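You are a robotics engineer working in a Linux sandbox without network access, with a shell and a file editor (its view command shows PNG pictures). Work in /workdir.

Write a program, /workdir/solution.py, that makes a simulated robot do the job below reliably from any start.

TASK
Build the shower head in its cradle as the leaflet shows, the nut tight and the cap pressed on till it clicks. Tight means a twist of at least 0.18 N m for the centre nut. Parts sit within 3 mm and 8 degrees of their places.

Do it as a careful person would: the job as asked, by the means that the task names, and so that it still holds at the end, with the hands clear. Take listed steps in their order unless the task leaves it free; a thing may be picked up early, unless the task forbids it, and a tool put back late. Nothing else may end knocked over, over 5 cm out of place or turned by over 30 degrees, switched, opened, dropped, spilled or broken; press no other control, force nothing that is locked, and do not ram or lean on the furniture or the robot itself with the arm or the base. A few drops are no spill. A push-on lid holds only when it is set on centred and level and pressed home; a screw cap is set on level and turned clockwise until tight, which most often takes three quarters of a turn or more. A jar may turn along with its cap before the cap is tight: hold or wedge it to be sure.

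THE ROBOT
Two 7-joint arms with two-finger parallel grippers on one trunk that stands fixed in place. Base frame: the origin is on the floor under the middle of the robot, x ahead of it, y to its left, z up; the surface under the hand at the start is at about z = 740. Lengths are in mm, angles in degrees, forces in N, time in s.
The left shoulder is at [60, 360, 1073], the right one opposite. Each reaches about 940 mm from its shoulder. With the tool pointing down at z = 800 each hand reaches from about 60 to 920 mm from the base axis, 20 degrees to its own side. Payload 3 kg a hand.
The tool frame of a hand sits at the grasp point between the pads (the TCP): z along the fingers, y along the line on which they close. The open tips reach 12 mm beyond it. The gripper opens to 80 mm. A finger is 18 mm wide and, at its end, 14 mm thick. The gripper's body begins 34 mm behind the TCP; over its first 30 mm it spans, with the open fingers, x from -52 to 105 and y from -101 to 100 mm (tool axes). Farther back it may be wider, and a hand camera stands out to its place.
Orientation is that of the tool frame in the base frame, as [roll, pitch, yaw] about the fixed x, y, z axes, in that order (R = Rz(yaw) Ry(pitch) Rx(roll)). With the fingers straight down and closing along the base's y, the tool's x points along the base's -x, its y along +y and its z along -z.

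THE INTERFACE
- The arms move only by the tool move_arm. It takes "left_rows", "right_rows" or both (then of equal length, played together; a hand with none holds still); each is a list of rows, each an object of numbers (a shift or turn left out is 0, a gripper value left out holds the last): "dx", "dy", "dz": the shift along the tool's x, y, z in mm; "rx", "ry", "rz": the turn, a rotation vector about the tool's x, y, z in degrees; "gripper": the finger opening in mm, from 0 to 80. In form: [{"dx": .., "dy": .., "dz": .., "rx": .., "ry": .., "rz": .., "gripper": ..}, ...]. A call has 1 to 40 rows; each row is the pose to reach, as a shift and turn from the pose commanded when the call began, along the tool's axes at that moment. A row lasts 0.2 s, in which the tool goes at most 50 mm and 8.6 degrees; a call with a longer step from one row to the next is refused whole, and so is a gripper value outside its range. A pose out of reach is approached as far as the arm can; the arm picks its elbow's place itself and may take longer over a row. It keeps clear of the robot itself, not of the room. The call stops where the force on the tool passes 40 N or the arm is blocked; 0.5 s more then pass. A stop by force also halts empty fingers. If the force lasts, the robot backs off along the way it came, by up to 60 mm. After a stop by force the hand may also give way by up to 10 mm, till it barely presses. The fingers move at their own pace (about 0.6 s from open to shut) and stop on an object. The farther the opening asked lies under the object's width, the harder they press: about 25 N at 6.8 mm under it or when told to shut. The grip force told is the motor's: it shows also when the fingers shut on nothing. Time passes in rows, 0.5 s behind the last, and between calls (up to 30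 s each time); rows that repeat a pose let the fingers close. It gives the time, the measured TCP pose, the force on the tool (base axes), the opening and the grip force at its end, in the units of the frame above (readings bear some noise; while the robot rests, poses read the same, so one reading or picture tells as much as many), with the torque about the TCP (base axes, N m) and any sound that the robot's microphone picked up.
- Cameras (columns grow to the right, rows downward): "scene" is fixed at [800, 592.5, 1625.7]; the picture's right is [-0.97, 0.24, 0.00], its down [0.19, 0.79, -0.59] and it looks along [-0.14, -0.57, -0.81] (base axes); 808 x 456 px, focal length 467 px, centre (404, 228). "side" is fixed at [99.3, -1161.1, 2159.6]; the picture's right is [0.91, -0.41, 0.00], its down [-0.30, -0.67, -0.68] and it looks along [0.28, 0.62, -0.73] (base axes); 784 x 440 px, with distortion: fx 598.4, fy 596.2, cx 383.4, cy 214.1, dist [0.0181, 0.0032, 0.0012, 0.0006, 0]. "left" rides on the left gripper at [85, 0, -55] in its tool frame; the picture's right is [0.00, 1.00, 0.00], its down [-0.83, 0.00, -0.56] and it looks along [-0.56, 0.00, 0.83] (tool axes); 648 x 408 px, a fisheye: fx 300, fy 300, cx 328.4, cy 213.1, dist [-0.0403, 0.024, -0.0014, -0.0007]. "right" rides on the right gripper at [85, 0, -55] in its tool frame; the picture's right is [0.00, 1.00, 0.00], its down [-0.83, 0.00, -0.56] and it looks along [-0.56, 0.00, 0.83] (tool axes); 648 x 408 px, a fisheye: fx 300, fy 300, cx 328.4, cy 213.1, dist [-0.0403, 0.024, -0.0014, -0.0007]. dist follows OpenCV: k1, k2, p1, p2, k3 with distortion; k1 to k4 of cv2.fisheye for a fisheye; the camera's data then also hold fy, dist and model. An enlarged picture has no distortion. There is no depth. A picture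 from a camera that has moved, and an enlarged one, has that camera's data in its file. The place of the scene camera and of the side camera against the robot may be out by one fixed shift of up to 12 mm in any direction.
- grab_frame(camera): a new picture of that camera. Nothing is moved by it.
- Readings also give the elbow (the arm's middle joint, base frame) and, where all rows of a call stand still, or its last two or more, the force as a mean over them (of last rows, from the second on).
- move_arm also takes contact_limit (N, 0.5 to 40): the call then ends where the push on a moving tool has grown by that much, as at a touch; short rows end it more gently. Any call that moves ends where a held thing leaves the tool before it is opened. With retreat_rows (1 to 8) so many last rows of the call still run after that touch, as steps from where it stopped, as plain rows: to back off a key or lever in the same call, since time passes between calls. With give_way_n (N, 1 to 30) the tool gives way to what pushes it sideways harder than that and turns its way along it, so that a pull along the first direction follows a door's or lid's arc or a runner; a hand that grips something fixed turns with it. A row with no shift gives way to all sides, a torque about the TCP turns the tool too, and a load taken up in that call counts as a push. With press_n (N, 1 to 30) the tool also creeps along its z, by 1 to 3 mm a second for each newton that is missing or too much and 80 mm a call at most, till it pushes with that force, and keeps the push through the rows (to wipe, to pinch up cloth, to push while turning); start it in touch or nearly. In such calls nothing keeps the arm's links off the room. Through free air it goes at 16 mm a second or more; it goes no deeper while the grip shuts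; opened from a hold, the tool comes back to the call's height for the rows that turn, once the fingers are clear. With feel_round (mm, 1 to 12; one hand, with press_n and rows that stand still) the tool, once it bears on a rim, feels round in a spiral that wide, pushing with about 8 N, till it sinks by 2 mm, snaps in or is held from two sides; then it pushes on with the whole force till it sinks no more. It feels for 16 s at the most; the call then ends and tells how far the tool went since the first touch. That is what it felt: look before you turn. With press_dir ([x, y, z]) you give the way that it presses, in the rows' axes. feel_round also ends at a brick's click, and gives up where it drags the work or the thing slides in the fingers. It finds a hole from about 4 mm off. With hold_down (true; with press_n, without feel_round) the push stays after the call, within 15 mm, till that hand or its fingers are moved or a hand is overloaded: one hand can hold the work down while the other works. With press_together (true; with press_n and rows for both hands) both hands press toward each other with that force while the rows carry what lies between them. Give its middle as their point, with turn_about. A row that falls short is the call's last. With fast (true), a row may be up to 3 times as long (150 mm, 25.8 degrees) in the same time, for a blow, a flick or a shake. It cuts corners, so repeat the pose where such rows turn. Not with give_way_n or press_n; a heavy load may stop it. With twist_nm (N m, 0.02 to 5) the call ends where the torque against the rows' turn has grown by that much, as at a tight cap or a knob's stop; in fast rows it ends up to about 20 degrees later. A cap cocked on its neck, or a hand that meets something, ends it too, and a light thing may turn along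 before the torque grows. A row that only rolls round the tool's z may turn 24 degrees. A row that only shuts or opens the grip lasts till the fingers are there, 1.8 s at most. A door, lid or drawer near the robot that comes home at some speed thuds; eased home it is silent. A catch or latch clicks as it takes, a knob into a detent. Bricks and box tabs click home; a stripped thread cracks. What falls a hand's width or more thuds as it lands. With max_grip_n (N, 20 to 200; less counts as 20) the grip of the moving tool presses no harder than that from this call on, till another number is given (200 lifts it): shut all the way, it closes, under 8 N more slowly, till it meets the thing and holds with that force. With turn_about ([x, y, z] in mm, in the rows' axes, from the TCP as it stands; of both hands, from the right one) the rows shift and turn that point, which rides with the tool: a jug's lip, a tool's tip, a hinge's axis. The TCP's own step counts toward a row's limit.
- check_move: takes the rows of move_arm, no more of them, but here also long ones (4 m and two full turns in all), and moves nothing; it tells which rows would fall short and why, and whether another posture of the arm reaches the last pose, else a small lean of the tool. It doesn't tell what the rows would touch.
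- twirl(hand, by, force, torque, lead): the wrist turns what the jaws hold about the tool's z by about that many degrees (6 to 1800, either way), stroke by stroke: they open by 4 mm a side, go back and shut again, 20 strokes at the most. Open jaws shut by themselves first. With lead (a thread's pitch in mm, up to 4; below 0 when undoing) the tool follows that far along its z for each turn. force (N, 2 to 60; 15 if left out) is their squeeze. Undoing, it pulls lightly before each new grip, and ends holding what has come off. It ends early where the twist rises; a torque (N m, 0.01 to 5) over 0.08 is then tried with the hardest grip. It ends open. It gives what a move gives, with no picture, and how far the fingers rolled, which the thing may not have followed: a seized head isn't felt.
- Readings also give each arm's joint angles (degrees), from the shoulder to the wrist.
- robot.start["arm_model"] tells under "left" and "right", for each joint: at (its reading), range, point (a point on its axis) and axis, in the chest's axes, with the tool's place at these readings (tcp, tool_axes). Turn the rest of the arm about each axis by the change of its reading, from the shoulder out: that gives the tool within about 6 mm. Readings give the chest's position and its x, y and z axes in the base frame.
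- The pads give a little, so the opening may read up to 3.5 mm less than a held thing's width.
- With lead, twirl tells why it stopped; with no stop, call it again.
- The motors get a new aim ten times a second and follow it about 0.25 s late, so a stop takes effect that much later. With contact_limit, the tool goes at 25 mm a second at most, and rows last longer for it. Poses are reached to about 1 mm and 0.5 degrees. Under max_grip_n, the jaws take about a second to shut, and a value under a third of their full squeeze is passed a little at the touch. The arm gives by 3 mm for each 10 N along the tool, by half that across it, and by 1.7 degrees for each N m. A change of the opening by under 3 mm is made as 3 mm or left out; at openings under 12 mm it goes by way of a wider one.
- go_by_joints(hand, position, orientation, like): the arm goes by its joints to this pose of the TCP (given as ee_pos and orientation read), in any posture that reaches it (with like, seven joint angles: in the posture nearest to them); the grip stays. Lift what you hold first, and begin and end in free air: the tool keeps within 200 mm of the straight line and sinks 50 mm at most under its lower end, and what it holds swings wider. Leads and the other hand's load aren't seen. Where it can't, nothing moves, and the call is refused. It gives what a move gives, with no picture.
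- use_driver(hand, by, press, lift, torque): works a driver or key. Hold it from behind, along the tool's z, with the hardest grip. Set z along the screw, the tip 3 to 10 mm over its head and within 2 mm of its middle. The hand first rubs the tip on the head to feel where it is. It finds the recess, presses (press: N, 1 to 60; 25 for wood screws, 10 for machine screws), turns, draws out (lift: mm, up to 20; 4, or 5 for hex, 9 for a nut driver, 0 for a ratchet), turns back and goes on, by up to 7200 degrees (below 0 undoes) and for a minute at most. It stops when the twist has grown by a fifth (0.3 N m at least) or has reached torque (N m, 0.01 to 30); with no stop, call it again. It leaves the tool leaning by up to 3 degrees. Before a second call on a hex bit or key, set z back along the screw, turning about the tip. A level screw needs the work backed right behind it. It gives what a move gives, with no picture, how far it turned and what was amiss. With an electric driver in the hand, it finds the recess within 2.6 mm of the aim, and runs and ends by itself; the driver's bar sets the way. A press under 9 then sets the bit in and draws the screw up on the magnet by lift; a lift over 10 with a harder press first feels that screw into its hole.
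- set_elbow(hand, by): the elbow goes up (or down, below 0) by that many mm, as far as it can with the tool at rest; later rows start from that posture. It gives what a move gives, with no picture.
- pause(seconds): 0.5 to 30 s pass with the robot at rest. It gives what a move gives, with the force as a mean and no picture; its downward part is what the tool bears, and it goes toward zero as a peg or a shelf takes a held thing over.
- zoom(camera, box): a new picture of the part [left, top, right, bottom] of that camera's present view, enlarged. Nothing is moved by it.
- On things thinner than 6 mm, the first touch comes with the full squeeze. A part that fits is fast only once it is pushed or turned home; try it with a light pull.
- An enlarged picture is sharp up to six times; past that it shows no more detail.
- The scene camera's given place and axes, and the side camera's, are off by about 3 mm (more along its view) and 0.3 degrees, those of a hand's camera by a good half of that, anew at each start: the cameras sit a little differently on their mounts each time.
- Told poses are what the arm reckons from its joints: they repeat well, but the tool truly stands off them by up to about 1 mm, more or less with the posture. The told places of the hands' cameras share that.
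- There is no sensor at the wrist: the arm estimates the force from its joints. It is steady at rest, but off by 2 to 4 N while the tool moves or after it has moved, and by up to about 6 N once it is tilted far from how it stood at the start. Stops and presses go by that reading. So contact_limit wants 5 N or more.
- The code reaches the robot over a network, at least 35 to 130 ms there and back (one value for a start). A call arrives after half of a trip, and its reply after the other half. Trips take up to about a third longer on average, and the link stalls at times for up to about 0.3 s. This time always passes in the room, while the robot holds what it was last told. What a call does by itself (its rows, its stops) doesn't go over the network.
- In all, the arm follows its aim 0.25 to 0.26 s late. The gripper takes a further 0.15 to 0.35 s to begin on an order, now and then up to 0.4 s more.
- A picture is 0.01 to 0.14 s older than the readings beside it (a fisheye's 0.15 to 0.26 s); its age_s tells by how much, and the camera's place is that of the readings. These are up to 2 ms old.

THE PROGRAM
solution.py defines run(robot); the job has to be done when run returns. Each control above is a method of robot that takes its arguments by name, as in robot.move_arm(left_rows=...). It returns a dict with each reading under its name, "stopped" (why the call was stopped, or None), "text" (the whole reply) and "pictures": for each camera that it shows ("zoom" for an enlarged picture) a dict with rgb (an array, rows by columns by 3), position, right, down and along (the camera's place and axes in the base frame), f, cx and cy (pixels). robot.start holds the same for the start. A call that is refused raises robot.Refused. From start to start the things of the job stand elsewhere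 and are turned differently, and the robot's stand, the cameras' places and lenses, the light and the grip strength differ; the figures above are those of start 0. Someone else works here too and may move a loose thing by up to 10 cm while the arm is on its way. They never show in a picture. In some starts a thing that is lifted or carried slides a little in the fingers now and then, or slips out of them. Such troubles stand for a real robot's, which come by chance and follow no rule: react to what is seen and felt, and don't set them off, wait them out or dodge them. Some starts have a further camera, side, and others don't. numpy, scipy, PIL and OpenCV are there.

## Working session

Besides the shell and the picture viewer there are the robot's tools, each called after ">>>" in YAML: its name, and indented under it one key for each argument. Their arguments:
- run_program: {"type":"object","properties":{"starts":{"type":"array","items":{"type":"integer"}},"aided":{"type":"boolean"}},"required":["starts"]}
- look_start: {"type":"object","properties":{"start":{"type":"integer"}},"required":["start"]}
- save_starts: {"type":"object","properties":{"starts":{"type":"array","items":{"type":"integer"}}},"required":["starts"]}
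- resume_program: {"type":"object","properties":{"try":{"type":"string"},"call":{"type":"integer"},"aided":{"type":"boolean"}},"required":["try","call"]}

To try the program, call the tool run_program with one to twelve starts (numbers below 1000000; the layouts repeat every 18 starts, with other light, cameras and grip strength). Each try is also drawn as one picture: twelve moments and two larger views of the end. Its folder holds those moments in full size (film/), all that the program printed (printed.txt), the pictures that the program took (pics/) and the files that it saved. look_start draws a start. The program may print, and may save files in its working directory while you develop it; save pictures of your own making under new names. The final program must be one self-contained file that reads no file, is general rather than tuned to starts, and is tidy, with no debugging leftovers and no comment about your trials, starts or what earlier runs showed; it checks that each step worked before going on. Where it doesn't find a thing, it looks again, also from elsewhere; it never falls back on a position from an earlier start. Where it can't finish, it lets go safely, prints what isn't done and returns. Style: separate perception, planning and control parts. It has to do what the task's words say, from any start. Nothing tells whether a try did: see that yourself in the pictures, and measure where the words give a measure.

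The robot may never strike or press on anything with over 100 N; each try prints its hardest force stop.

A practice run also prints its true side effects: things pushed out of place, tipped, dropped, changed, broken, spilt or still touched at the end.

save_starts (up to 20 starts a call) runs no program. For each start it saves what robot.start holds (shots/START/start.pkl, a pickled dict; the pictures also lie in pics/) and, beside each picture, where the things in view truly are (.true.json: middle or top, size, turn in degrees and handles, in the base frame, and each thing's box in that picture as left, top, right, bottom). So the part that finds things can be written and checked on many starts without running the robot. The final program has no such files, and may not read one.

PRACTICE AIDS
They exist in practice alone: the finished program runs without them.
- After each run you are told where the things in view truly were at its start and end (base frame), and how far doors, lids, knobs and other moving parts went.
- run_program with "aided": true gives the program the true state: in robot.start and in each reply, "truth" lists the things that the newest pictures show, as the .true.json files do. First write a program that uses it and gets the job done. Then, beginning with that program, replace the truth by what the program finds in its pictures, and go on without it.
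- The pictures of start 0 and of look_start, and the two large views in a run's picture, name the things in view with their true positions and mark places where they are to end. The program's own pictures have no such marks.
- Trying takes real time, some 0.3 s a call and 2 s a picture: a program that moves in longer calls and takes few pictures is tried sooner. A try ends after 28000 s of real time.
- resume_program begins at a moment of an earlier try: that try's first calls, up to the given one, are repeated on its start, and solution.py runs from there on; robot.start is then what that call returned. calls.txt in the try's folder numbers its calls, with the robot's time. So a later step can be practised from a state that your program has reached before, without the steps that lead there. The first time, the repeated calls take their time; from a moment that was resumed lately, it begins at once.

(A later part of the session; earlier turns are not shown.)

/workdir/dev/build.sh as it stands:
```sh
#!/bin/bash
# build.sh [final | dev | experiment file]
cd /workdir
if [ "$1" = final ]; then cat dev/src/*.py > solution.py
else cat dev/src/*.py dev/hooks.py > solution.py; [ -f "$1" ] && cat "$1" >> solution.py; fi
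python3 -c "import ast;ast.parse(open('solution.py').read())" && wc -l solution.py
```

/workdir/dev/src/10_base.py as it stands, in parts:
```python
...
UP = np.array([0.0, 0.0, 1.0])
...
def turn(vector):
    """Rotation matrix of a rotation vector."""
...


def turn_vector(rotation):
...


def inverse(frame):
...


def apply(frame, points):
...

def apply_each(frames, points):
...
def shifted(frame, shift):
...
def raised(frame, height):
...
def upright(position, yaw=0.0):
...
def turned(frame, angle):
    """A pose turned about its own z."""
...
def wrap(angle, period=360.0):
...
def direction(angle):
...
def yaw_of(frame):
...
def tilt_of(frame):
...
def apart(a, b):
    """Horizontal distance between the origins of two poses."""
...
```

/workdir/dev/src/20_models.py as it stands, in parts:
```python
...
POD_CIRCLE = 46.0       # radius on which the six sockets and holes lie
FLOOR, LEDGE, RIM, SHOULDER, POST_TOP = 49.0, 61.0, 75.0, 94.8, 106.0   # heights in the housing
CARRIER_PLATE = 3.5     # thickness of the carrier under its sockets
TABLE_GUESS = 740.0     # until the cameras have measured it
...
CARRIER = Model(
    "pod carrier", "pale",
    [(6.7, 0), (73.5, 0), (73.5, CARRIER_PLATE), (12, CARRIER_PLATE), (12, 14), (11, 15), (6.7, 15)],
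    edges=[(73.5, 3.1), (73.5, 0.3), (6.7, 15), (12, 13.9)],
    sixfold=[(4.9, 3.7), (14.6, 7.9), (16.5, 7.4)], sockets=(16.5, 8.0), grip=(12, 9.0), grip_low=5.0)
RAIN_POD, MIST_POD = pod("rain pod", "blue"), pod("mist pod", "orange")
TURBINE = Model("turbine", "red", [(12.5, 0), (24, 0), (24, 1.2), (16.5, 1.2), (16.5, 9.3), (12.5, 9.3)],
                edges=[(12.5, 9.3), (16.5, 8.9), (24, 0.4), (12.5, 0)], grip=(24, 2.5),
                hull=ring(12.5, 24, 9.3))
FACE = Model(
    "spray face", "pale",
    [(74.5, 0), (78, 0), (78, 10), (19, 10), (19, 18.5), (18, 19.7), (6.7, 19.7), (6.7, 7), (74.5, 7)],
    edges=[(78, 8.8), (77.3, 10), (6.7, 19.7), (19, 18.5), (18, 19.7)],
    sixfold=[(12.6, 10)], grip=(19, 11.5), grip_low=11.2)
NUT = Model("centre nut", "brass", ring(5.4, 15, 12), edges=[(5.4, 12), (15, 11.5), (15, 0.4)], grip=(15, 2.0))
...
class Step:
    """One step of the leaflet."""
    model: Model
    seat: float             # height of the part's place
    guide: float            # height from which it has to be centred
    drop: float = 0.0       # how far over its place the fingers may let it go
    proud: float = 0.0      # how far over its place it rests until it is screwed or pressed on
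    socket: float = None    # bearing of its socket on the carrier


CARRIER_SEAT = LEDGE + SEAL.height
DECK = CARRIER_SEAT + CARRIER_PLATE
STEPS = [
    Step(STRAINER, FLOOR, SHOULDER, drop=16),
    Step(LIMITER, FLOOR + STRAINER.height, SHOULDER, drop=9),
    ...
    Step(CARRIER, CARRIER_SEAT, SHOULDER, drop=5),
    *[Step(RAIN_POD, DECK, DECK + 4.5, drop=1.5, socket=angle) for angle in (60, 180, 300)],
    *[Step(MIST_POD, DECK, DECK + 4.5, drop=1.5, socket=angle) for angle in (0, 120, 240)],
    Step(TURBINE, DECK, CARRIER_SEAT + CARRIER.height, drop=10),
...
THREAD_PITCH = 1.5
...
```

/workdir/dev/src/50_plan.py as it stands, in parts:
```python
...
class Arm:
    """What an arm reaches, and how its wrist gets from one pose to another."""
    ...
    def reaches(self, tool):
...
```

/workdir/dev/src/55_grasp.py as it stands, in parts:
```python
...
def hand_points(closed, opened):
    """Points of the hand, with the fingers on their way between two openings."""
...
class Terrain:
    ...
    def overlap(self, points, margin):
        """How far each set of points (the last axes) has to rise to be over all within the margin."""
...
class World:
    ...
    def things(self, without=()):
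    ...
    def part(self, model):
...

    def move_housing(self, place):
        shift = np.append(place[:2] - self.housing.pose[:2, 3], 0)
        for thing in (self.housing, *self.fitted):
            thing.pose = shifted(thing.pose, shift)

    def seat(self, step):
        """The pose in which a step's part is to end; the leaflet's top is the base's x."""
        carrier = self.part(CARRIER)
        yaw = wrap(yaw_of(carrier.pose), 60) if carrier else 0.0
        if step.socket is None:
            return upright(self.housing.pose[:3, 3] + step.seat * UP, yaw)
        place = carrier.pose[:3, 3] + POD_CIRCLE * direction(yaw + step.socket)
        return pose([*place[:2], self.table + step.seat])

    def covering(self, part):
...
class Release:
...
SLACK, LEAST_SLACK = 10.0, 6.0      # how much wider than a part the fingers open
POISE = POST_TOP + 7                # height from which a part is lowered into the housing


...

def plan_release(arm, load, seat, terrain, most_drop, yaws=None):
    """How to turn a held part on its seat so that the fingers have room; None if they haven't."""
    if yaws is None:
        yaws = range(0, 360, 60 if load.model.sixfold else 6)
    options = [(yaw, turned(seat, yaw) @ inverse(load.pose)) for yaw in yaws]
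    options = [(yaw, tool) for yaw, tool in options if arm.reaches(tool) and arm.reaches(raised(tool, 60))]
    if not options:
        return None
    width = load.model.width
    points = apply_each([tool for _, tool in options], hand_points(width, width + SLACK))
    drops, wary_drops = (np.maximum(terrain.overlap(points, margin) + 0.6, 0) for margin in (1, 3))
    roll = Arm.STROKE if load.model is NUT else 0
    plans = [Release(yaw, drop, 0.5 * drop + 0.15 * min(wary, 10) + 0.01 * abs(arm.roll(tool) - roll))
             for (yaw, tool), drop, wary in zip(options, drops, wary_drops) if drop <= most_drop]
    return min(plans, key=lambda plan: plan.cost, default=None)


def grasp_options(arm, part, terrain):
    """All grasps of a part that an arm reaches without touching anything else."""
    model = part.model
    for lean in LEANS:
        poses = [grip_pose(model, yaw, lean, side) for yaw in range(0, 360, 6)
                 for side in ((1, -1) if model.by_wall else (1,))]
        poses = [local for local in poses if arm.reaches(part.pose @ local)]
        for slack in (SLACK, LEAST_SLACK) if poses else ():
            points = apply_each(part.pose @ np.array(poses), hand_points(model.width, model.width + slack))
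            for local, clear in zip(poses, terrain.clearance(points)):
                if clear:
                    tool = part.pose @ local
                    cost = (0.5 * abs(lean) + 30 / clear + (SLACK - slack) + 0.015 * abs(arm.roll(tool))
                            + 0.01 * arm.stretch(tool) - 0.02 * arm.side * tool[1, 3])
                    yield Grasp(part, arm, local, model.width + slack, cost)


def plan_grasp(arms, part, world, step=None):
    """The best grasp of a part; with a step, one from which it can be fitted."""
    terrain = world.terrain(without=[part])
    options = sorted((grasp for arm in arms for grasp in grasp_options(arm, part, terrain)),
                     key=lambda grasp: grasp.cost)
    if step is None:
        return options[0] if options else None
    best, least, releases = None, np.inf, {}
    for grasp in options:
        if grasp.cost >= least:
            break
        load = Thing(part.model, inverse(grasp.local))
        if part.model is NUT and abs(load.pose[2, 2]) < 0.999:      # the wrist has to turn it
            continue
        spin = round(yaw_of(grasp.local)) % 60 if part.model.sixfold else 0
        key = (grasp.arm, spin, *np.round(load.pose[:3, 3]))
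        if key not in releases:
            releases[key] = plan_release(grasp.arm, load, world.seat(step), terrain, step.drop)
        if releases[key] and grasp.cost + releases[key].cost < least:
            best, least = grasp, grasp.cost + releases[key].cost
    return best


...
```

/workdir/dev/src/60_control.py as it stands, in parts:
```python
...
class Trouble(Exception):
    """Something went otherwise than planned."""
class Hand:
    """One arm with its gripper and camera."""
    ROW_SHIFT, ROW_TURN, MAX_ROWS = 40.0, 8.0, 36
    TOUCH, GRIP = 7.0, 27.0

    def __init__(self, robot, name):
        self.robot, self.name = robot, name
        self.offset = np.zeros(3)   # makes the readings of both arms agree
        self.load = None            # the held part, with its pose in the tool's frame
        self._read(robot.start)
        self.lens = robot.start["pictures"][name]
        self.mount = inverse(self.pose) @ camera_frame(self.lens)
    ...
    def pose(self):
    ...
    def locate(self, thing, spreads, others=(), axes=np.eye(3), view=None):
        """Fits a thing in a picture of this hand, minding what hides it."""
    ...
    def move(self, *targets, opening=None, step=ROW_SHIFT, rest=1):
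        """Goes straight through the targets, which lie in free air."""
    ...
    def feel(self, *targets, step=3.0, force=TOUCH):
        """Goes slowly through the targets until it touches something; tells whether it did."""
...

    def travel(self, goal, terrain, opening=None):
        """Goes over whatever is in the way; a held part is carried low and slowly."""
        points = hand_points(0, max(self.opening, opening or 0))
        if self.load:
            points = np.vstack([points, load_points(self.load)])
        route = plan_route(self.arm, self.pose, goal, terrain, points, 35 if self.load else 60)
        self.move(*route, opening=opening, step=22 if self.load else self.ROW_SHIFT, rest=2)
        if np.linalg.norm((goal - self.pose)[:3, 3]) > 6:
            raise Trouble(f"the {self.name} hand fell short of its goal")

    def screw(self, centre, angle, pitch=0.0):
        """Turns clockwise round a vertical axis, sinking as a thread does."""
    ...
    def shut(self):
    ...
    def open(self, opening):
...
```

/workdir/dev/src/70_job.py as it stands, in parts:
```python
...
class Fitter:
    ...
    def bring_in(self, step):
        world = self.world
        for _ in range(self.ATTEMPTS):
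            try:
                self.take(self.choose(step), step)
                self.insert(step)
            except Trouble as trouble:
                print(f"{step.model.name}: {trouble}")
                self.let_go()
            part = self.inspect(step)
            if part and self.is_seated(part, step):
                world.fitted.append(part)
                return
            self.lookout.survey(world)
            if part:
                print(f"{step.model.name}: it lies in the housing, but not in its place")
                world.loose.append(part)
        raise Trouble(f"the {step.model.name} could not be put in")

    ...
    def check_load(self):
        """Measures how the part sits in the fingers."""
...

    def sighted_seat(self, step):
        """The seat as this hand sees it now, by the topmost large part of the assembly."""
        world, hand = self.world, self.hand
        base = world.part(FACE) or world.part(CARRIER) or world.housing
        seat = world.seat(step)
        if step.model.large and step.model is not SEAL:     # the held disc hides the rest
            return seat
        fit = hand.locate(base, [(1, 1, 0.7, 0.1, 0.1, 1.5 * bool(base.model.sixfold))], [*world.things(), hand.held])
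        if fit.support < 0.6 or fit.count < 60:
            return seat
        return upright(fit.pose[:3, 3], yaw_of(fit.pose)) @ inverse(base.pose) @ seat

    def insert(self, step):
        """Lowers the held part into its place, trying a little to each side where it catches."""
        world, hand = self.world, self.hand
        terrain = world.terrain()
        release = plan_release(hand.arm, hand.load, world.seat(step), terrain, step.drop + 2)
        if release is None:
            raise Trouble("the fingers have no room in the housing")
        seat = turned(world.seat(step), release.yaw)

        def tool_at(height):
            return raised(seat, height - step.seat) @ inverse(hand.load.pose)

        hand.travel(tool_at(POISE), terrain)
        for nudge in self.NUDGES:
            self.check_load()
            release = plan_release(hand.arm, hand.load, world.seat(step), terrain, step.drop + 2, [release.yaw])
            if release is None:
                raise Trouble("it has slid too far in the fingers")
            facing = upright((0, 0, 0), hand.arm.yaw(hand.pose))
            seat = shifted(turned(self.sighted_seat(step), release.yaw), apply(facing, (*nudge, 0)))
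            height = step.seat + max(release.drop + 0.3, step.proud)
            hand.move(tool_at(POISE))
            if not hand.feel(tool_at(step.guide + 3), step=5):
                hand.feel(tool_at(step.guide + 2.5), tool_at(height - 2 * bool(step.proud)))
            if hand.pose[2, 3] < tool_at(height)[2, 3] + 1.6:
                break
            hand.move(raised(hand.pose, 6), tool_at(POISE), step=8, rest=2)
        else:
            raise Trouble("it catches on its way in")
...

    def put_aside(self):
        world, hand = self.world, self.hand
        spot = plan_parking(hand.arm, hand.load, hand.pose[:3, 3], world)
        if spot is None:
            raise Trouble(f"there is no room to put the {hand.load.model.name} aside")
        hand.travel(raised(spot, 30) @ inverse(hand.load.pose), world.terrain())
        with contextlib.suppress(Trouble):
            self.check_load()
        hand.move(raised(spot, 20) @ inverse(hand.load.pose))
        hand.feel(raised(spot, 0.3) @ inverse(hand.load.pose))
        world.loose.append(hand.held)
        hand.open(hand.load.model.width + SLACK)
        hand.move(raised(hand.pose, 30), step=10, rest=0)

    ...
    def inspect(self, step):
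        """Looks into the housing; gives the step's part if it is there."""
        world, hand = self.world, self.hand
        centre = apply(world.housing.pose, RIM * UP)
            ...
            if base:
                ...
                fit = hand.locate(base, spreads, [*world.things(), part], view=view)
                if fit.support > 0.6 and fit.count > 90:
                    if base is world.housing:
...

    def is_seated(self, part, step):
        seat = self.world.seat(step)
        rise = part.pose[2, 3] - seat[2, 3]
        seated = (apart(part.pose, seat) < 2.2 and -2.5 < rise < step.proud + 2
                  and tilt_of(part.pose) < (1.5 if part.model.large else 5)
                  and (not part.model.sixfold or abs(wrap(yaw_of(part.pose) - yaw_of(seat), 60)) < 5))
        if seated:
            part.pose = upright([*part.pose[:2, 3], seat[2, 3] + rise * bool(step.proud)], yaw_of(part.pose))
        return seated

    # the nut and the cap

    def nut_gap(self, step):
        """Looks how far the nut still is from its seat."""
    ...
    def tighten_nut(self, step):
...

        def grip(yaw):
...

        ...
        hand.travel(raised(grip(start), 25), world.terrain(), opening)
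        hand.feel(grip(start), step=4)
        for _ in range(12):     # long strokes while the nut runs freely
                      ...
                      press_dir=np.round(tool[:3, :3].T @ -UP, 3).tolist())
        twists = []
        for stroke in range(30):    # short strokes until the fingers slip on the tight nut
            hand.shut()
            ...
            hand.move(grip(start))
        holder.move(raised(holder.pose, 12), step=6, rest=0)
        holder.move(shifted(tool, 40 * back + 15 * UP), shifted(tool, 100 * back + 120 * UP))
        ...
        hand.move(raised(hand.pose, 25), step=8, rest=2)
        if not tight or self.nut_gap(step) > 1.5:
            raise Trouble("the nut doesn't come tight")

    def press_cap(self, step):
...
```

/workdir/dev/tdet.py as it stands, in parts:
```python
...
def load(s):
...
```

```bash
cd /workdir && cat > dev/sub.py <<'E'
D='/workdir/dev/src/'
def sub(p,a,b):
    p=p if p.startswith('/') else D+p
    s=open(p).read(); assert s.count(a)==1,(p,s.count(a),a); open(p,'w').write(s.replace(a,b))
def cut(p,a,b,new):
    """replace from the start of a up to the start of b (None: end of file)"""
    p=p if p.startswith('/') else D+p
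    s=open(p).read(); assert s.count(a)==1,(p,s.count(a),a); i=s.index(a); j=len(s) if b is None else s.index(b,i+1); open(p,'w').write(s[:i]+new+s[j:])
E
cd dev && python3 - <<'E'
from sub import *
sub('20_models.py','CARRIER_PLATE = 3.5 ','CARRIER_PLATE = 3.8 ')
sub('20_models.py','Step(RAIN_POD, DECK, DECK + 4.5','Step(RAIN_POD, DECK, DECK + 4.2')
sub('20_models.py','Step(MIST_POD, DECK, DECK + 4.5','Step(MIST_POD, DECK, DECK + 4.2')
sub('60_control.py','''    def travel(''','''    def lower(self, goal, gain, step=4.0):
        """Lowers the held part to a pose; tells whether it touched something.

        The joints' play changes with each move, so only the share `gain` of the
        sideways miss is made up for.
        """
        held = self.held.pose
        miss = (held - goal)[:3, 3] * [1, 1, 0]
        skew = turn_vector(held[:3, :3] @ goal[:3, :3].T)
        aim = pose(goal[:3, 3] + (1 - gain) * miss, turn((1 - gain) * skew) @ goal[:3, :3])
        return self.feel(aim @ inverse(self.load.pose), step=step)

    def travel(''')
sub('60_control.py','TOUCH, GRIP = 7.0, 27.0','TOUCH, GRIP = 7.0, 30.0')
cut('55_grasp.py','def plan_release(','def grasp_options','''def plan_release(arm, load, seat, terrain, most_drop, margin=0, yaws=None):
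    """How to turn a held part on its seat so that the fingers have room; None if they haven't."""
    if yaws is None:
        yaws = range(0, 360, 60 if load.model.sixfold else 2 if load.model is TURBINE else 5)
    options = [(yaw, turned(seat, yaw) @ inverse(load.pose)) for yaw in yaws]
    options = [(yaw, tool) for yaw, tool in options if arm.reaches(tool) and arm.reaches(raised(tool, 60))]
    if not options:
        return None
    width = load.model.width
    points = apply_each([tool for _, tool in options], hand_points(width, width + SLACK))
    drops = np.array([np.maximum(terrain.overlap(points, margin + more) + 0.6, 0) for more in (0, 1, 3)])
    costs = 0.3 * drops[0] + 0.15 * np.minimum(drops[1:], drops[0] + 10).sum(axis=0)
    roll = Arm.STROKE if load.model is NUT else 0
    plans = [Release(yaw, drop, cost + 0.01 * abs(arm.roll(tool) - roll))
             for (yaw, tool), drop, cost in zip(options, drops[0], costs) if drop <= most_drop]
    return min(plans, key=lambda plan: plan.cost, default=None)


''')
sub('55_grasp.py','world.seat(step), terrain, step.drop)','world.seat(step), terrain, step.drop, margin=1)')
sub('55_grasp.py','''POISE = POST_TOP + 7                # height from which a part is lowered into the housing
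''','')
sub('20_models.py','''    socket: float = None    # bearing of its socket on the carrier
''','''    socket: float = None    # bearing of its socket on the carrier

    @property
    def poise(self):
        """The height from which the part is lowered."""
        return max(POST_TOP + 7, self.guide + 13)
''')
sub('55_grasp.py','''        if step.socket is None:
            return upright(self.housing.pose[:3, 3] + step.seat * UP, yaw)
        place = carrier.pose[:3, 3] + POD_CIRCLE * direction(yaw + step.socket)
        return pose([*place[:2], self.table + step.seat])
''','''        place = (self.part(NUT) or self.housing).pose[:3, 3]
        if step.socket is not None or step.model is TURBINE:
            place = carrier.pose[:3, 3]
        if step.socket is not None:
            place = place + POD_CIRCLE * direction(yaw + step.socket)
        return upright([*place[:2], self.table + step.seat], yaw)
''')
cut('70_job.py','    def sighted_seat','    def put_aside','''    def sighted_seat(self, step):
        """The seat as this hand sees it now, by the part of the assembly that shows it best."""
        world, hand = self.world, self.hand
        base = world.part(NUT) or world.part(FACE) or world.part(CARRIER) or world.housing
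        seat = world.seat(step)
        if step.model.sixfold:      # the held disc hides the rest
            return seat
        fit = hand.locate(base, [(1, 1, 0.6, 0.1, 0.1, 1.5 * bool(base.model.sixfold))], [*world.things(), hand.held])
        if fit.support < 0.6 or fit.count < 50:
            return seat
        return upright(fit.pose[:3, 3], yaw_of(fit.pose)) @ inverse(base.pose) @ seat

    def insert(self, step):
        """Lowers the held part into its place, trying a little to each side where it catches."""
        world, hand = self.world, self.hand
        terrain = world.terrain()
        release = plan_release(hand.arm, hand.load, world.seat(step), terrain, step.drop + 2)
        if release is None:
            raise Trouble("the fingers have no room in the housing")
        poise = raised(turned(world.seat(step), release.yaw), step.poise - step.seat)
        hand.travel(poise @ inverse(hand.load.pose), terrain)
        for nudge in self.NUDGES:
            self.check_load()
            yaws = [release.yaw] if step.model.sixfold else release.yaw + np.array([0, -2, 2, -4, 4])
            release = plan_release(hand.arm, hand.load, world.seat(step), terrain, step.drop + 2, yaws=yaws)
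            if release is None:
                raise Trouble("it has slid too far in the fingers")
            facing = upright((0, 0, 0), hand.arm.yaw(hand.pose))
            seat = shifted(turned(self.sighted_seat(step), release.yaw), apply(facing, (*nudge, 0)))
            if self.lower_onto(seat, step, max(release.drop + 0.3, step.proud)):
                break
            hand.move(raised(hand.pose, step.poise + world.table - hand.held.pose[2, 3]), step=8, rest=2)
        else:
            raise Trouble("it catches on its way in")
        if step.model is NUT:
            hand.screw(hand.held.middle, hand.arm.roll(hand.pose) + Arm.STROKE, THREAD_PITCH)
        hand.open(step.model.width + SLACK)
        hand.move(raised(hand.pose, 25), step=8, rest=0)

    def lower_onto(self, seat, step, height):
        """Centres the held part just over its guide and lowers it; tells whether it got down to the height."""
        hand = self.hand
        over_guide = raised(seat, step.guide + 1.8 - step.seat)
        hand.move(raised(seat, step.poise - 1 - step.seat) @ inverse(hand.load.pose), rest=0)
        touched = hand.lower(raised(over_guide, 4), 0.6, step=5)
        for _ in range(4):
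            touched = touched or hand.lower(over_guide, 0.6)
            if touched or apart(hand.held.pose, seat) < 0.35:
                break
        if not touched:
            hand.lower(raised(seat, height - 2 * bool(step.proud)), 0.3, step=3)
        return hand.held.pose[2, 3] < seat[2, 3] + height + 1.6

''')
cut('70_job.py','    def is_seated','    # the nut and','''    def is_seated(self, part, step):
        seat, model = self.world.seat(step), step.model
        rise = part.pose[2, 3] - seat[2, 3]
        return (apart(part.pose, seat) < 2.2 and -2.5 < rise < step.proud + (2 if model.large else 2.9)
                and tilt_of(part.pose) < (1.5 if model.large else 5)
                and (not model.sixfold or abs(wrap(yaw_of(part.pose) - yaw_of(seat), 60)) < 5))

''')
sub('70_job.py','''                world.fitted.append(part)
''','''                world.add_fitted(part, step)
''')
sub('55_grasp.py','''    def move_housing(''','''    def add_fitted(self, part, step):
        """Takes a part as fitted; where it has little play, its seat tells more than its picture."""
        seat = self.seat(step)
        if part.model.sixfold:
            part.pose = upright([*part.pose[:2, 3], seat[2, 3]], yaw_of(part.pose))
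        elif not step.proud:
            part.pose = seat
        self.fitted.append(part)

    def move_housing(''')
sub('70_job.py','fit.count > 90:','fit.count > 50:')
cut('70_job.py','        twists = []\n','        holder.move(raised(holder.pose, 12)','''        free, slipping = [], []
        for stroke in range(24):    # short strokes until the fingers slip over the corners of the tight nut
            hand.shut()
            twists, openings = [], []
            for _ in range(6):
                hand.screw(nut.middle, 8)
                twists.append(hand.torque[2])
                openings.append(hand.opening)
            hand.open(opening)
            if np.ptp(openings) > 0.35:
                slipping.append(twists)
            else:
                free, slipping = free + twists, []
            if len(slipping) > 3:
                break
            nut.pose[2, 3] = world.seat(step)[2, 3] + max(gap - (stroke + 1) * 48 * THREAD_PITCH / 360, 0)
            hand.move(grip(start))
''')
sub('70_job.py','''        if not tight or self.nut_gap(step) > 1.5:
            raise Trouble("the nut doesn't come tight")
''','''        if len(slipping) <= 3 or self.nut_gap(step) > 1.5:
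            raise Trouble("the nut doesn't come tight")
        print(f"The nut took a twist of about {np.mean(slipping[1:], axis=0).max() - np.mean(free or 0):.2f} N m.")
''')
sub('70_job.py',"hand.feel(grip(start), step=4)","hand.feel(grip(start), step=4)")
E
cd ..; dev/build.sh dev
```

```text
1687 solution.py
```

>>> run_program:
  starts: [1,3,4,6,9,10,12,15]

```text
start 1: the program ran to its end; ended at 2581 s after 1892 calls; force stops 0; side effects: none; picture: runs/019_start1/film.png
truly, at the start (base frame, mm): white strainer middle [513.0, 79.0, 744.0], turned -133.0 degrees; flow limiter middle [862.0, 55.0, 744.0], turned 107.0 degrees; rubber seal middle [585.0, 195.0, 753.0], turned -90.0 degrees; pod carrier middle [749.0, 291.0, 759.0], turned -90.0 degrees; rain pod middle [631.0, -188.0, 750.0], turned 95.0 degrees; mist pod middle [557.0, -328.0, 750.0], turned -21.0 degrees; rain pod middle [558.0, -446.0, 750.0], turned -66.0 degrees; mist pod middle [484.0, -216.0, 750.0], turned -108.0 degrees; rain pod middle [784.0, 8.0, 750.0], turned -40.0 degrees; mist pod middle [521.0, -97.0, 750.0], turned -112.0 degrees; pulse turbine middle [889.0, -362.0, 745.0], turned -94.0 degrees; spray face middle [761.0, -263.0, 758.0], turned 97.0 degrees; trim cap middle [573.0, 379.0, 748.0], turned -136.0 degrees; shower housing middle [650.0, 0.0, 796.0], turned -90.0 degrees
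truly, at the end (base frame, mm): white strainer middle [650.0, 1.0, 793.0], turned -143.0 degrees; flow limiter middle [649.0, 0.0, 802.0], turned -155.0 degrees; rubber seal middle [650.0, 0.0, 804.0], turned -73.0 degrees; pod carrier middle [650.0, 0.0, 814.0], turned -90.0 degrees; rain pod middle [604.0, -1.0, 821.0], turned 93.0 degrees; mist pod middle [557.0, -328.0, 750.0], turned -21.0 degrees; rain pod middle [673.0, 39.0, 821.0], turned -25.0 degrees; mist pod middle [484.0, -216.0, 750.0], turned -108.0 degrees; rain pod middle [784.0, 8.0, 750.0], turned -40.0 degrees; mist pod middle [521.0, -97.0, 750.0], turned -112.0 degrees; pulse turbine middle [889.0, -362.0, 745.0], turned -94.0 degrees; spray face middle [761.0, -263.0, 758.0], turned 97.0 degrees; centre nut middle [755.0, 295.0, 746.0], turned -114.0 degrees; trim cap middle [573.0, 379.0, 748.0], turned -136.0 degrees
rain pod: the rain pod slipped out of the right hand
rain pod: it is nowhere to be seen or to be reached
rain pod: it is nowhere to be seen or to be reached
rain pod: it is nowhere to be seen or to be reached
rain pod: it is nowhere to be seen or to be reached
rain pod: it is nowhere to be seen or to be reached
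rain pod: it is nowhere to be seen or to be reached
rain pod: it is nowhere to be seen or to be reached
Stopped: the rain pod could not be put in. Not done: rain pod, mist pod, mist pod, mist pod, turbine, spray face, centre nut, trim cap.

start 3: the program ran to its end; ended at 1004 s after 594 calls; force stops 0; side effects: none; picture: runs/019_start3/film.png
truly, at the start (base frame, mm): white strainer middle [819.0, -40.0, 744.0], turned -58.0 degrees; flow limiter middle [615.0, -166.0, 744.0], turned 70.0 degrees; rubber seal middle [585.0, 195.0, 753.0], turned -90.0 degrees; pod carrier middle [765.0, 195.0, 757.0], turned -90.0 degrees; rain pod middle [462.0, -309.0, 750.0], turned 161.0 degrees; mist pod middle [517.0, -429.0, 750.0], turned 17.0 degrees; rain pod middle [538.0, -127.0, 750.0], turned -49.0 degrees; mist pod middle [595.0, -408.0, 750.0], turned 124.0 degrees; rain pod middle [459.0, -190.0, 750.0], turned -110.0 degrees; mist pod middle [833.0, -386.0, 750.0], turned -84.0 degrees; pulse turbine middle [601.0, -255.0, 745.0], turned -149.0 degrees; spray face middle [676.0, -229.0, 760.0], turned -109.0 degrees; centre nut middle [760.0, 334.0, 746.0], turned -166.0 degrees; trim cap middle [689.0, 332.0, 748.0], turned 27.0 degrees; shower housing middle [650.0, 0.0, 796.0], turned -90.0 degrees
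truly, at the end (base frame, mm): white strainer middle [649.0, 0.0, 793.0], turned -8.0 degrees; flow limiter middle [648.0, 1.0, 802.0], turned 82.0 degrees; rubber seal middle [648.0, 1.0, 804.0], turned -74.0 degrees; pod carrier middle [648.0, 0.0, 814.0], turned -90.0 degrees; rain pod middle [671.0, 40.0, 821.0], turned -176.0 degrees; mist pod middle [694.0, 0.0, 821.0], turned 62.0 degrees; rain pod middle [671.0, -40.0, 821.0], turned -49.0 degrees; mist pod middle [626.0, 40.0, 821.0], turned 159.0 degrees; rain pod middle [602.0, 0.0, 821.0], turned -98.0 degrees; mist pod middle [625.0, -39.0, 821.0], turned -58.0 degrees; pulse turbine middle [648.0, 0.0, 816.0], turned -144.0 degrees; spray face middle [649.0, 1.0, 825.0], turned -150.0 degrees; centre nut middle [649.0, 0.0, 841.0], turned -78.0 degrees; trim cap middle [649.0, 0.0, 843.0], turned 0.0 degrees
rain pod: the fingers didn't close on the rain pod
The nut took a twist of about 0.24 N m.
The shower head is built.

start 4: the program ran to its end; ended at 1085 s after 634 calls; force stops 2, the hardest at 40 N; side effects: none; picture: runs/019_start4/film.png
truly, at the start (base frame, mm): white strainer middle [482.0, -38.0, 744.0], turned 130.0 degrees; flow limiter middle [490.0, -136.0, 744.0], turned 71.0 degrees; rubber seal middle [585.0, 95.0, 753.0], turned -90.0 degrees; pod carrier middle [765.0, 95.0, 757.0], turned -90.0 degrees; rain pod middle [812.0, -67.0, 750.0], turned -172.0 degrees; mist pod middle [409.0, -145.0, 750.0], turned 60.0 degrees; rain pod middle [543.0, -335.0, 750.0], turned -9.0 degrees; mist pod middle [669.0, -344.0, 750.0], turned 104.0 degrees; rain pod middle [596.0, -295.0, 750.0], turned -92.0 degrees; mist pod middle [569.0, -474.0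, 750.0], turned -162.0 degrees; pulse turbine middle [742.0, -482.0, 745.0], turned -177.0 degrees; spray face middle [820.0, -436.0, 755.0], turned -154.0 degrees; centre nut middle [628.0, 327.0, 746.0], turned 142.0 degrees; trim cap middle [760.0, -13.0, 748.0], turned -2.0 degrees; shower housing middle [650.0, -100.0, 796.0], turned -90.0 degrees
truly, at the end (base frame, mm): flow limiter middle [648.0, -100.0, 802.0], turned 1.0 degrees; pod carrier middle [649.0, -100.0, 814.0], turned -174.0 degrees; rain pod middle [611.0, -127.0, 821.0], turned 13.0 degrees; mist pod middle [606.0, -82.0, 821.0], turned -34.0 degrees; rain pod middle [690.0, -118.0, 821.0], turned -70.0 degrees; mist pod middle [685.0, -72.0, 821.0], turned 48.0 degrees; rain pod middle [643.0, -54.0, 821.0], turned -163.0 degrees; mist pod middle [653.0, -145.0, 821.0], turned 153.0 degrees; pulse turbine middle [648.0, -99.0, 816.0], turned 123.0 degrees; spray face middle [649.0, -100.0, 825.0], turned 126.0 degrees; centre nut middle [649.0, -100.0, 841.0], turned 135.0 degrees; trim cap middle [649.0, -100.0, 843.0], turned -119.0 degrees
spray face: the fingers didn't close on the spray face
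The nut took a twist of about 0.14 N m.
The shower head is built.

start 6: the program ran to its end; ended at 2574 s after 2001 calls; force stops 0; side effects: none; picture: runs/019_start6/film.png
truly, at the start (base frame, mm): white strainer middle [819.0, -71.0, 744.0], turned -149.0 degrees; flow limiter middle [774.0, -150.0, 744.0], turned -10.0 degrees; rubber seal middle [585.0, 95.0, 753.0], turned -90.0 degrees; pod carrier middle [765.0, 95.0, 757.0], turned -90.0 degrees; rain pod middle [476.0, -309.0, 750.0], turned 81.0 degrees; mist pod middle [545.0, -401.0, 750.0], turned 159.0 degrees; rain pod middle [636.0, -335.0, 750.0], turned 56.0 degrees; mist pod middle [560.0, -532.0, 750.0], turned -45.0 degrees; rain pod middle [603.0, -253.0, 750.0], turned -75.0 degrees; mist pod middle [552.0, -268.0, 750.0], turned 10.0 degrees; pulse turbine middle [932.0, -351.0, 745.0], turned -95.0 degrees; spray face middle [749.0, -472.0, 750.0], turned -92.0 degrees; centre nut middle [516.0, 267.0, 746.0], turned 46.0 degrees; trim cap middle [679.0, 249.0, 748.0], turned -114.0 degrees; shower housing middle [650.0, -100.0, 796.0], turned -90.0 degrees
truly, at the end (base frame, mm): rubber seal middle [650.0, -100.0, 804.0], turned -79.0 degrees; pod carrier middle [650.0, -100.0, 814.0], turned -90.0 degrees; rain pod middle [673.0, -61.0, 821.0], turned 100.0 degrees; mist pod middle [627.0, -61.0, 821.0], turned 172.0 degrees; rain pod middle [604.0, -101.0, 821.0], turned 76.0 degrees; mist pod middle [696.0, -101.0, 821.0], turned -1.0 degrees; rain pod middle [673.0, -141.0, 821.0], turned -64.0 degrees; mist pod middle [627.0, -141.0, 821.0], turned 22.0 degrees; pulse turbine middle [932.0, -351.0, 745.0], turned -95.0 degrees; spray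 face middle [484.0, -450.0, 750.0], turned -90.0 degrees; centre nut middle [516.0, 267.0, 746.0], turned 46.0 degrees; trim cap middle [679.0, 249.0, 748.0], turned -114.0 degrees
mist pod: the fingers didn't close on the mist pod
turbine: it is nowhere to be seen or to be reached
turbine: it is nowhere to be seen or to be reached
turbine: it is nowhere to be seen or to be reached
turbine: it is nowhere to be seen or to be reached
turbine: it is nowhere to be seen or to be reached
turbine: it is nowhere to be seen or to be reached
turbine: it is nowhere to be seen or to be reached
Stopped: the turbine could not be put in. Not done: turbine, spray face, centre nut, trim cap.

start 9: the program ran to its end; ended at 855 s after 499 calls; force stops 0; side effects: none; picture: runs/019_start9/film.png
truly, at the start (base frame, mm): white strainer middle [646.0, 80.0, 744.0], turned -114.0 degrees; flow limiter middle [532.0, -429.0, 744.0], turned -172.0 degrees; rubber seal middle [585.0, 145.0, 753.0], turned -90.0 degrees; pod carrier middle [774.0, 188.0, 757.0], turned 82.0 degrees; rain pod middle [487.0, -20.0, 750.0], turned -126.0 degrees; mist pod middle [740.0, -406.0, 750.0], turned 54.0 degrees; rain pod middle [411.0, -129.0, 750.0], turned 154.0 degrees; mist pod middle [564.0, -214.0, 750.0], turned -147.0 degrees; rain pod middle [522.0, -356.0, 750.0], turned 115.0 degrees; mist pod middle [515.0, -292.0, 750.0], turned -121.0 degrees; pulse turbine middle [642.0, -197.0, 745.0], turned -46.0 degrees; spray face middle [774.0, -270.0, 759.0], turned -94.0 degrees; centre nut middle [627.0, 256.0, 746.0], turned 58.0 degrees; trim cap middle [501.0, 260.0, 748.0], turned 96.0 degrees; shower housing middle [650.0, -50.0, 796.0], turned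 -90.0 degrees
truly, at the end (base frame, mm): white strainer middle [649.0, -51.0, 793.0], turned -141.0 degrees; flow limiter middle [649.0, -51.0, 802.0], turned -143.0 degrees; rubber seal middle [649.0, -51.0, 804.0], turned -83.0 degrees; pod carrier middle [649.0, -52.0, 814.0], turned 82.0 degrees; rain pod middle [666.0, -94.0, 821.0], turned 168.0 degrees; mist pod middle [694.0, -58.0, 821.0], turned 71.0 degrees; rain pod middle [604.0, -45.0, 821.0], turned 148.0 degrees; mist pod middle [621.0, -88.0, 821.0], turned -151.0 degrees; rain pod middle [678.0, -16.0, 821.0], turned 134.0 degrees; mist pod middle [632.0, -9.0, 821.0], turned -109.0 degrees; pulse turbine middle [649.0, -52.0, 816.0], turned -89.0 degrees; spray face middle [650.0, -50.0, 825.0], turned -98.0 degrees; centre nut middle [650.0, -51.0, 841.0], turned 140.0 degrees; trim cap middle [650.0, -51.0, 843.0], turned 75.0 degrees
The nut took a twist of about 0.38 N m.
The shower head is built.

start 10: the program ran to its end; ended at 623 s after 381 calls; force stops 0; side effects: none; picture: runs/019_start10/film.png
truly, at the start (base frame, mm): white strainer middle [641.0, 101.0, 744.0], turned -19.0 degrees; flow limiter middle [867.0, -30.0, 744.0], turned -170.0 degrees; rubber seal middle [585.0, 95.0, 753.0], turned -90.0 degrees; pod carrier middle [754.0, 147.0, 756.0], turned 92.0 degrees; rain pod middle [730.0, -469.0, 750.0], turned 142.0 degrees; mist pod middle [807.0, -459.0, 750.0], turned -131.0 degrees; rain pod middle [377.0, -339.0, 750.0], turned 171.0 degrees; mist pod middle [336.0, -258.0, 750.0], turned -59.0 degrees; rain pod middle [490.0, -15.0, 750.0], turned -88.0 degrees; mist pod middle [893.0, -469.0, 750.0], turned 14.0 degrees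; pulse turbine middle [924.0, -332.0, 745.0], turned -107.0 degrees; spray face middle [782.0, -331.0, 757.0], turned -97.0 degrees; centre nut middle [639.0, 318.0, 746.0], turned -43.0 degrees; trim cap middle [607.0, 239.0, 748.0], turned 121.0 degrees; shower housing middle [650.0, -100.0, 796.0], turned -90.0 degrees
truly, at the end (base frame, mm): white strainer middle [650.0, -101.0, 793.0], turned -23.0 degrees; flow limiter middle [867.0, -30.0, 744.0], turned -170.0 degrees; rubber seal middle [506.0, 362.0, 743.0], turned -43.0 degrees; pod carrier middle [754.0, 147.0, 756.0], turned 92.0 degrees; rain pod middle [730.0, -469.0, 750.0], turned 142.0 degrees; mist pod middle [807.0, -459.0, 750.0], turned -131.0 degrees; rain pod middle [377.0, -339.0, 750.0], turned 171.0 degrees; mist pod middle [336.0, -258.0, 750.0], turned -59.0 degrees; rain pod middle [490.0, -15.0, 750.0], turned -88.0 degrees; mist pod middle [893.0, -469.0, 750.0], turned 14.0 degrees; pulse turbine middle [924.0, -332.0, 745.0], turned -107.0 degrees; spray face middle [782.0, -331.0, 757.0], turned -97.0 degrees; centre nut middle [639.0, 318.0, 746.0], turned -43.0 degrees; trim cap middle [607.0, 239.0, 748.0], turned 121.0 degrees
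flow limiter: the fingers met something over the flow limiter
flow limiter: the fingers met something over the flow limiter
flow limiter: the fingers met something over the flow limiter
flow limiter: the fingers met something over the flow limiter
flow limiter: the right hand was stopped: stopped in row 3 (right hand): the arm was blocked; the commanded pose is now the measured one
flow limiter: the fingers met something over the flow limiter
flow limiter: the fingers met something over the flow limiter
Stopped: the flow limiter could not be put in. Not done: flow limiter, seal, pod carrier, rain pod, rain pod, rain pod, mist pod, mist pod, mist pod, turbine, spray face, centre nut, trim cap.

start 12: the program ran to its end; ended at 2452 s after 1879 calls; force stops 0; side effects: none; picture: runs/019_start12/film.png
truly, at the start (base frame, mm): white strainer middle [567.0, 55.0, 744.0], turned -84.0 degrees; flow limiter middle [634.0, 43.0, 744.0], turned 117.0 degrees; rubber seal middle [685.0, 195.0, 753.0], turned -90.0 degrees; pod carrier middle [865.0, 195.0, 757.0], turned -90.0 degrees; rain pod middle [880.0, -48.0, 750.0], turned 8.0 degrees; mist pod middle [578.0, -408.0, 750.0], turned 105.0 degrees; rain pod middle [662.0, -157.0, 750.0], turned 143.0 degrees; mist pod middle [725.0, -401.0, 750.0], turned -136.0 degrees; rain pod middle [633.0, -100.0, 750.0], turned 177.0 degrees; mist pod middle [482.0, -63.0, 750.0], turned 156.0 degrees; pulse turbine middle [746.0, -262.0, 745.0], turned -97.0 degrees; spray face middle [912.0, -304.0, 755.0], turned 20.0 degrees; centre nut middle [838.0, 430.0, 746.0], turned -2.0 degrees; trim cap middle [569.0, 394.0, 748.0], turned 126.0 degrees; shower housing middle [750.0, 0.0, 796.0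], turned -90.0 degrees
truly, at the end (base frame, mm): white strainer middle [750.0, 0.0, 793.0], turned -79.0 degrees; flow limiter middle [750.0, 0.0, 802.0], turned -139.0 degrees; pod carrier middle [750.0, -1.0, 814.0], turned -90.0 degrees; rain pod middle [880.0, -48.0, 750.0], turned 8.0 degrees; mist pod middle [578.0, -408.0, 750.0], turned 105.0 degrees; rain pod middle [774.0, 39.0, 821.0], turned 139.0 degrees; mist pod middle [725.0, -401.0, 750.0], turned -136.0 degrees; rain pod middle [704.0, -1.0, 821.0], turned 176.0 degrees; mist pod middle [482.0, -63.0, 750.0], turned 156.0 degrees; pulse turbine middle [746.0, -262.0, 745.0], turned -97.0 degrees; spray face middle [912.0, -304.0, 755.0], turned 20.0 degrees; centre nut middle [838.0, 430.0, 746.0], turned -2.0 degrees; trim cap middle [569.0, 394.0, 748.0], turned 126.0 degrees
rain pod: the rain pod isn't where it was seen
rain pod: it is nowhere to be seen or to be reached
rain pod: it is nowhere to be seen or to be reached
rain pod: it is nowhere to be seen or to be reached
rain pod: it is nowhere to be seen or to be reached
rain pod: it is nowhere to be seen or to be reached
rain pod: it is nowhere to be seen or to be reached
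rain pod: it is nowhere to be seen or to be reached
Stopped: the rain pod could not be put in. Not done: rain pod, mist pod, mist pod, mist pod, turbine, spray face, centre nut, trim cap.

start 15: the program ran to its end; ended at 2587 s after 1952 calls; force stops 0; side effects: none; picture: runs/019_start15/film.png
truly, at the start (base frame, mm): white strainer middle [845.0, -405.0, 744.0], turned -15.0 degrees; flow limiter middle [491.0, -6.0, 744.0], turned 3.0 degrees; rubber seal middle [635.0, 95.0, 753.0], turned -90.0 degrees; pod carrier middle [536.0, 328.0, 747.0], turned -115.0 degrees; rain pod middle [564.0, -138.0, 750.0], turned -162.0 degrees; mist pod middle [825.0, -127.0, 750.0], turned -37.0 degrees; rain pod middle [556.0, -397.0, 750.0], turned -103.0 degrees; mist pod middle [444.0, -260.0, 750.0], turned -36.0 degrees; rain pod middle [674.0, -261.0, 750.0], turned -120.0 degrees; mist pod middle [647.0, -375.0, 750.0], turned 62.0 degrees; pulse turbine middle [700.0, -447.0, 745.0], turned 4.0 degrees; spray face middle [845.0, -485.0, 754.0], turned 124.0 degrees; centre nut middle [820.0, -38.0, 746.0], turned 30.0 degrees; trim cap middle [818.0, 280.0, 748.0], turned 164.0 degrees
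truly, at the end (base frame, mm): white strainer middle [700.0, -100.0, 793.0], turned 10.0 degrees; flow limiter middle [700.0, -99.0, 802.0], turned -13.0 degrees; rubber seal middle [700.0, -99.0, 804.0], turned -76.0 degrees; pod carrier middle [701.0, -100.0, 814.0], turned -150.0 degrees; rain pod middle [723.0, -140.0, 821.0], turned -148.0 degrees; mist pod middle [825.0, -127.0, 750.0], turned -37.0 degrees; rain pod middle [723.0, -61.0, 821.0], turned -77.0 degrees; mist pod middle [678.0, -61.0, 821.0], turned -36.0 degrees; rain pod middle [654.0, -100.0, 821.0], turned -104.0 degrees; mist pod middle [746.0, -101.0, 821.0], turned 84.0 degrees; pulse turbine middle [699.0, -446.0, 745.0], turned 3.0 degrees; spray face middle [715.0, -506.0, 755.0], turned 108.0 degrees; centre nut middle [820.0, -38.0, 746.0], turned 30.0 degrees; trim cap middle [818.0, 280.0, 748.0], turned 164.0 degrees
strainer: the spray face slipped out of the right hand
mist pod: it is nowhere to be seen or to be reached
mist pod: it is nowhere to be seen or to be reached
mist pod: it is nowhere to be seen or to be reached
mist pod: it is nowhere to be seen or to be reached
mist pod: it is nowhere to be seen or to be reached
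mist pod: it is nowhere to be seen or to be reached
mist pod: it is nowhere to be seen or to be reached
Stopped: the mist pod could not be put in. Not done: mist pod, turbine, spray face, centre nut, trim cap.
```

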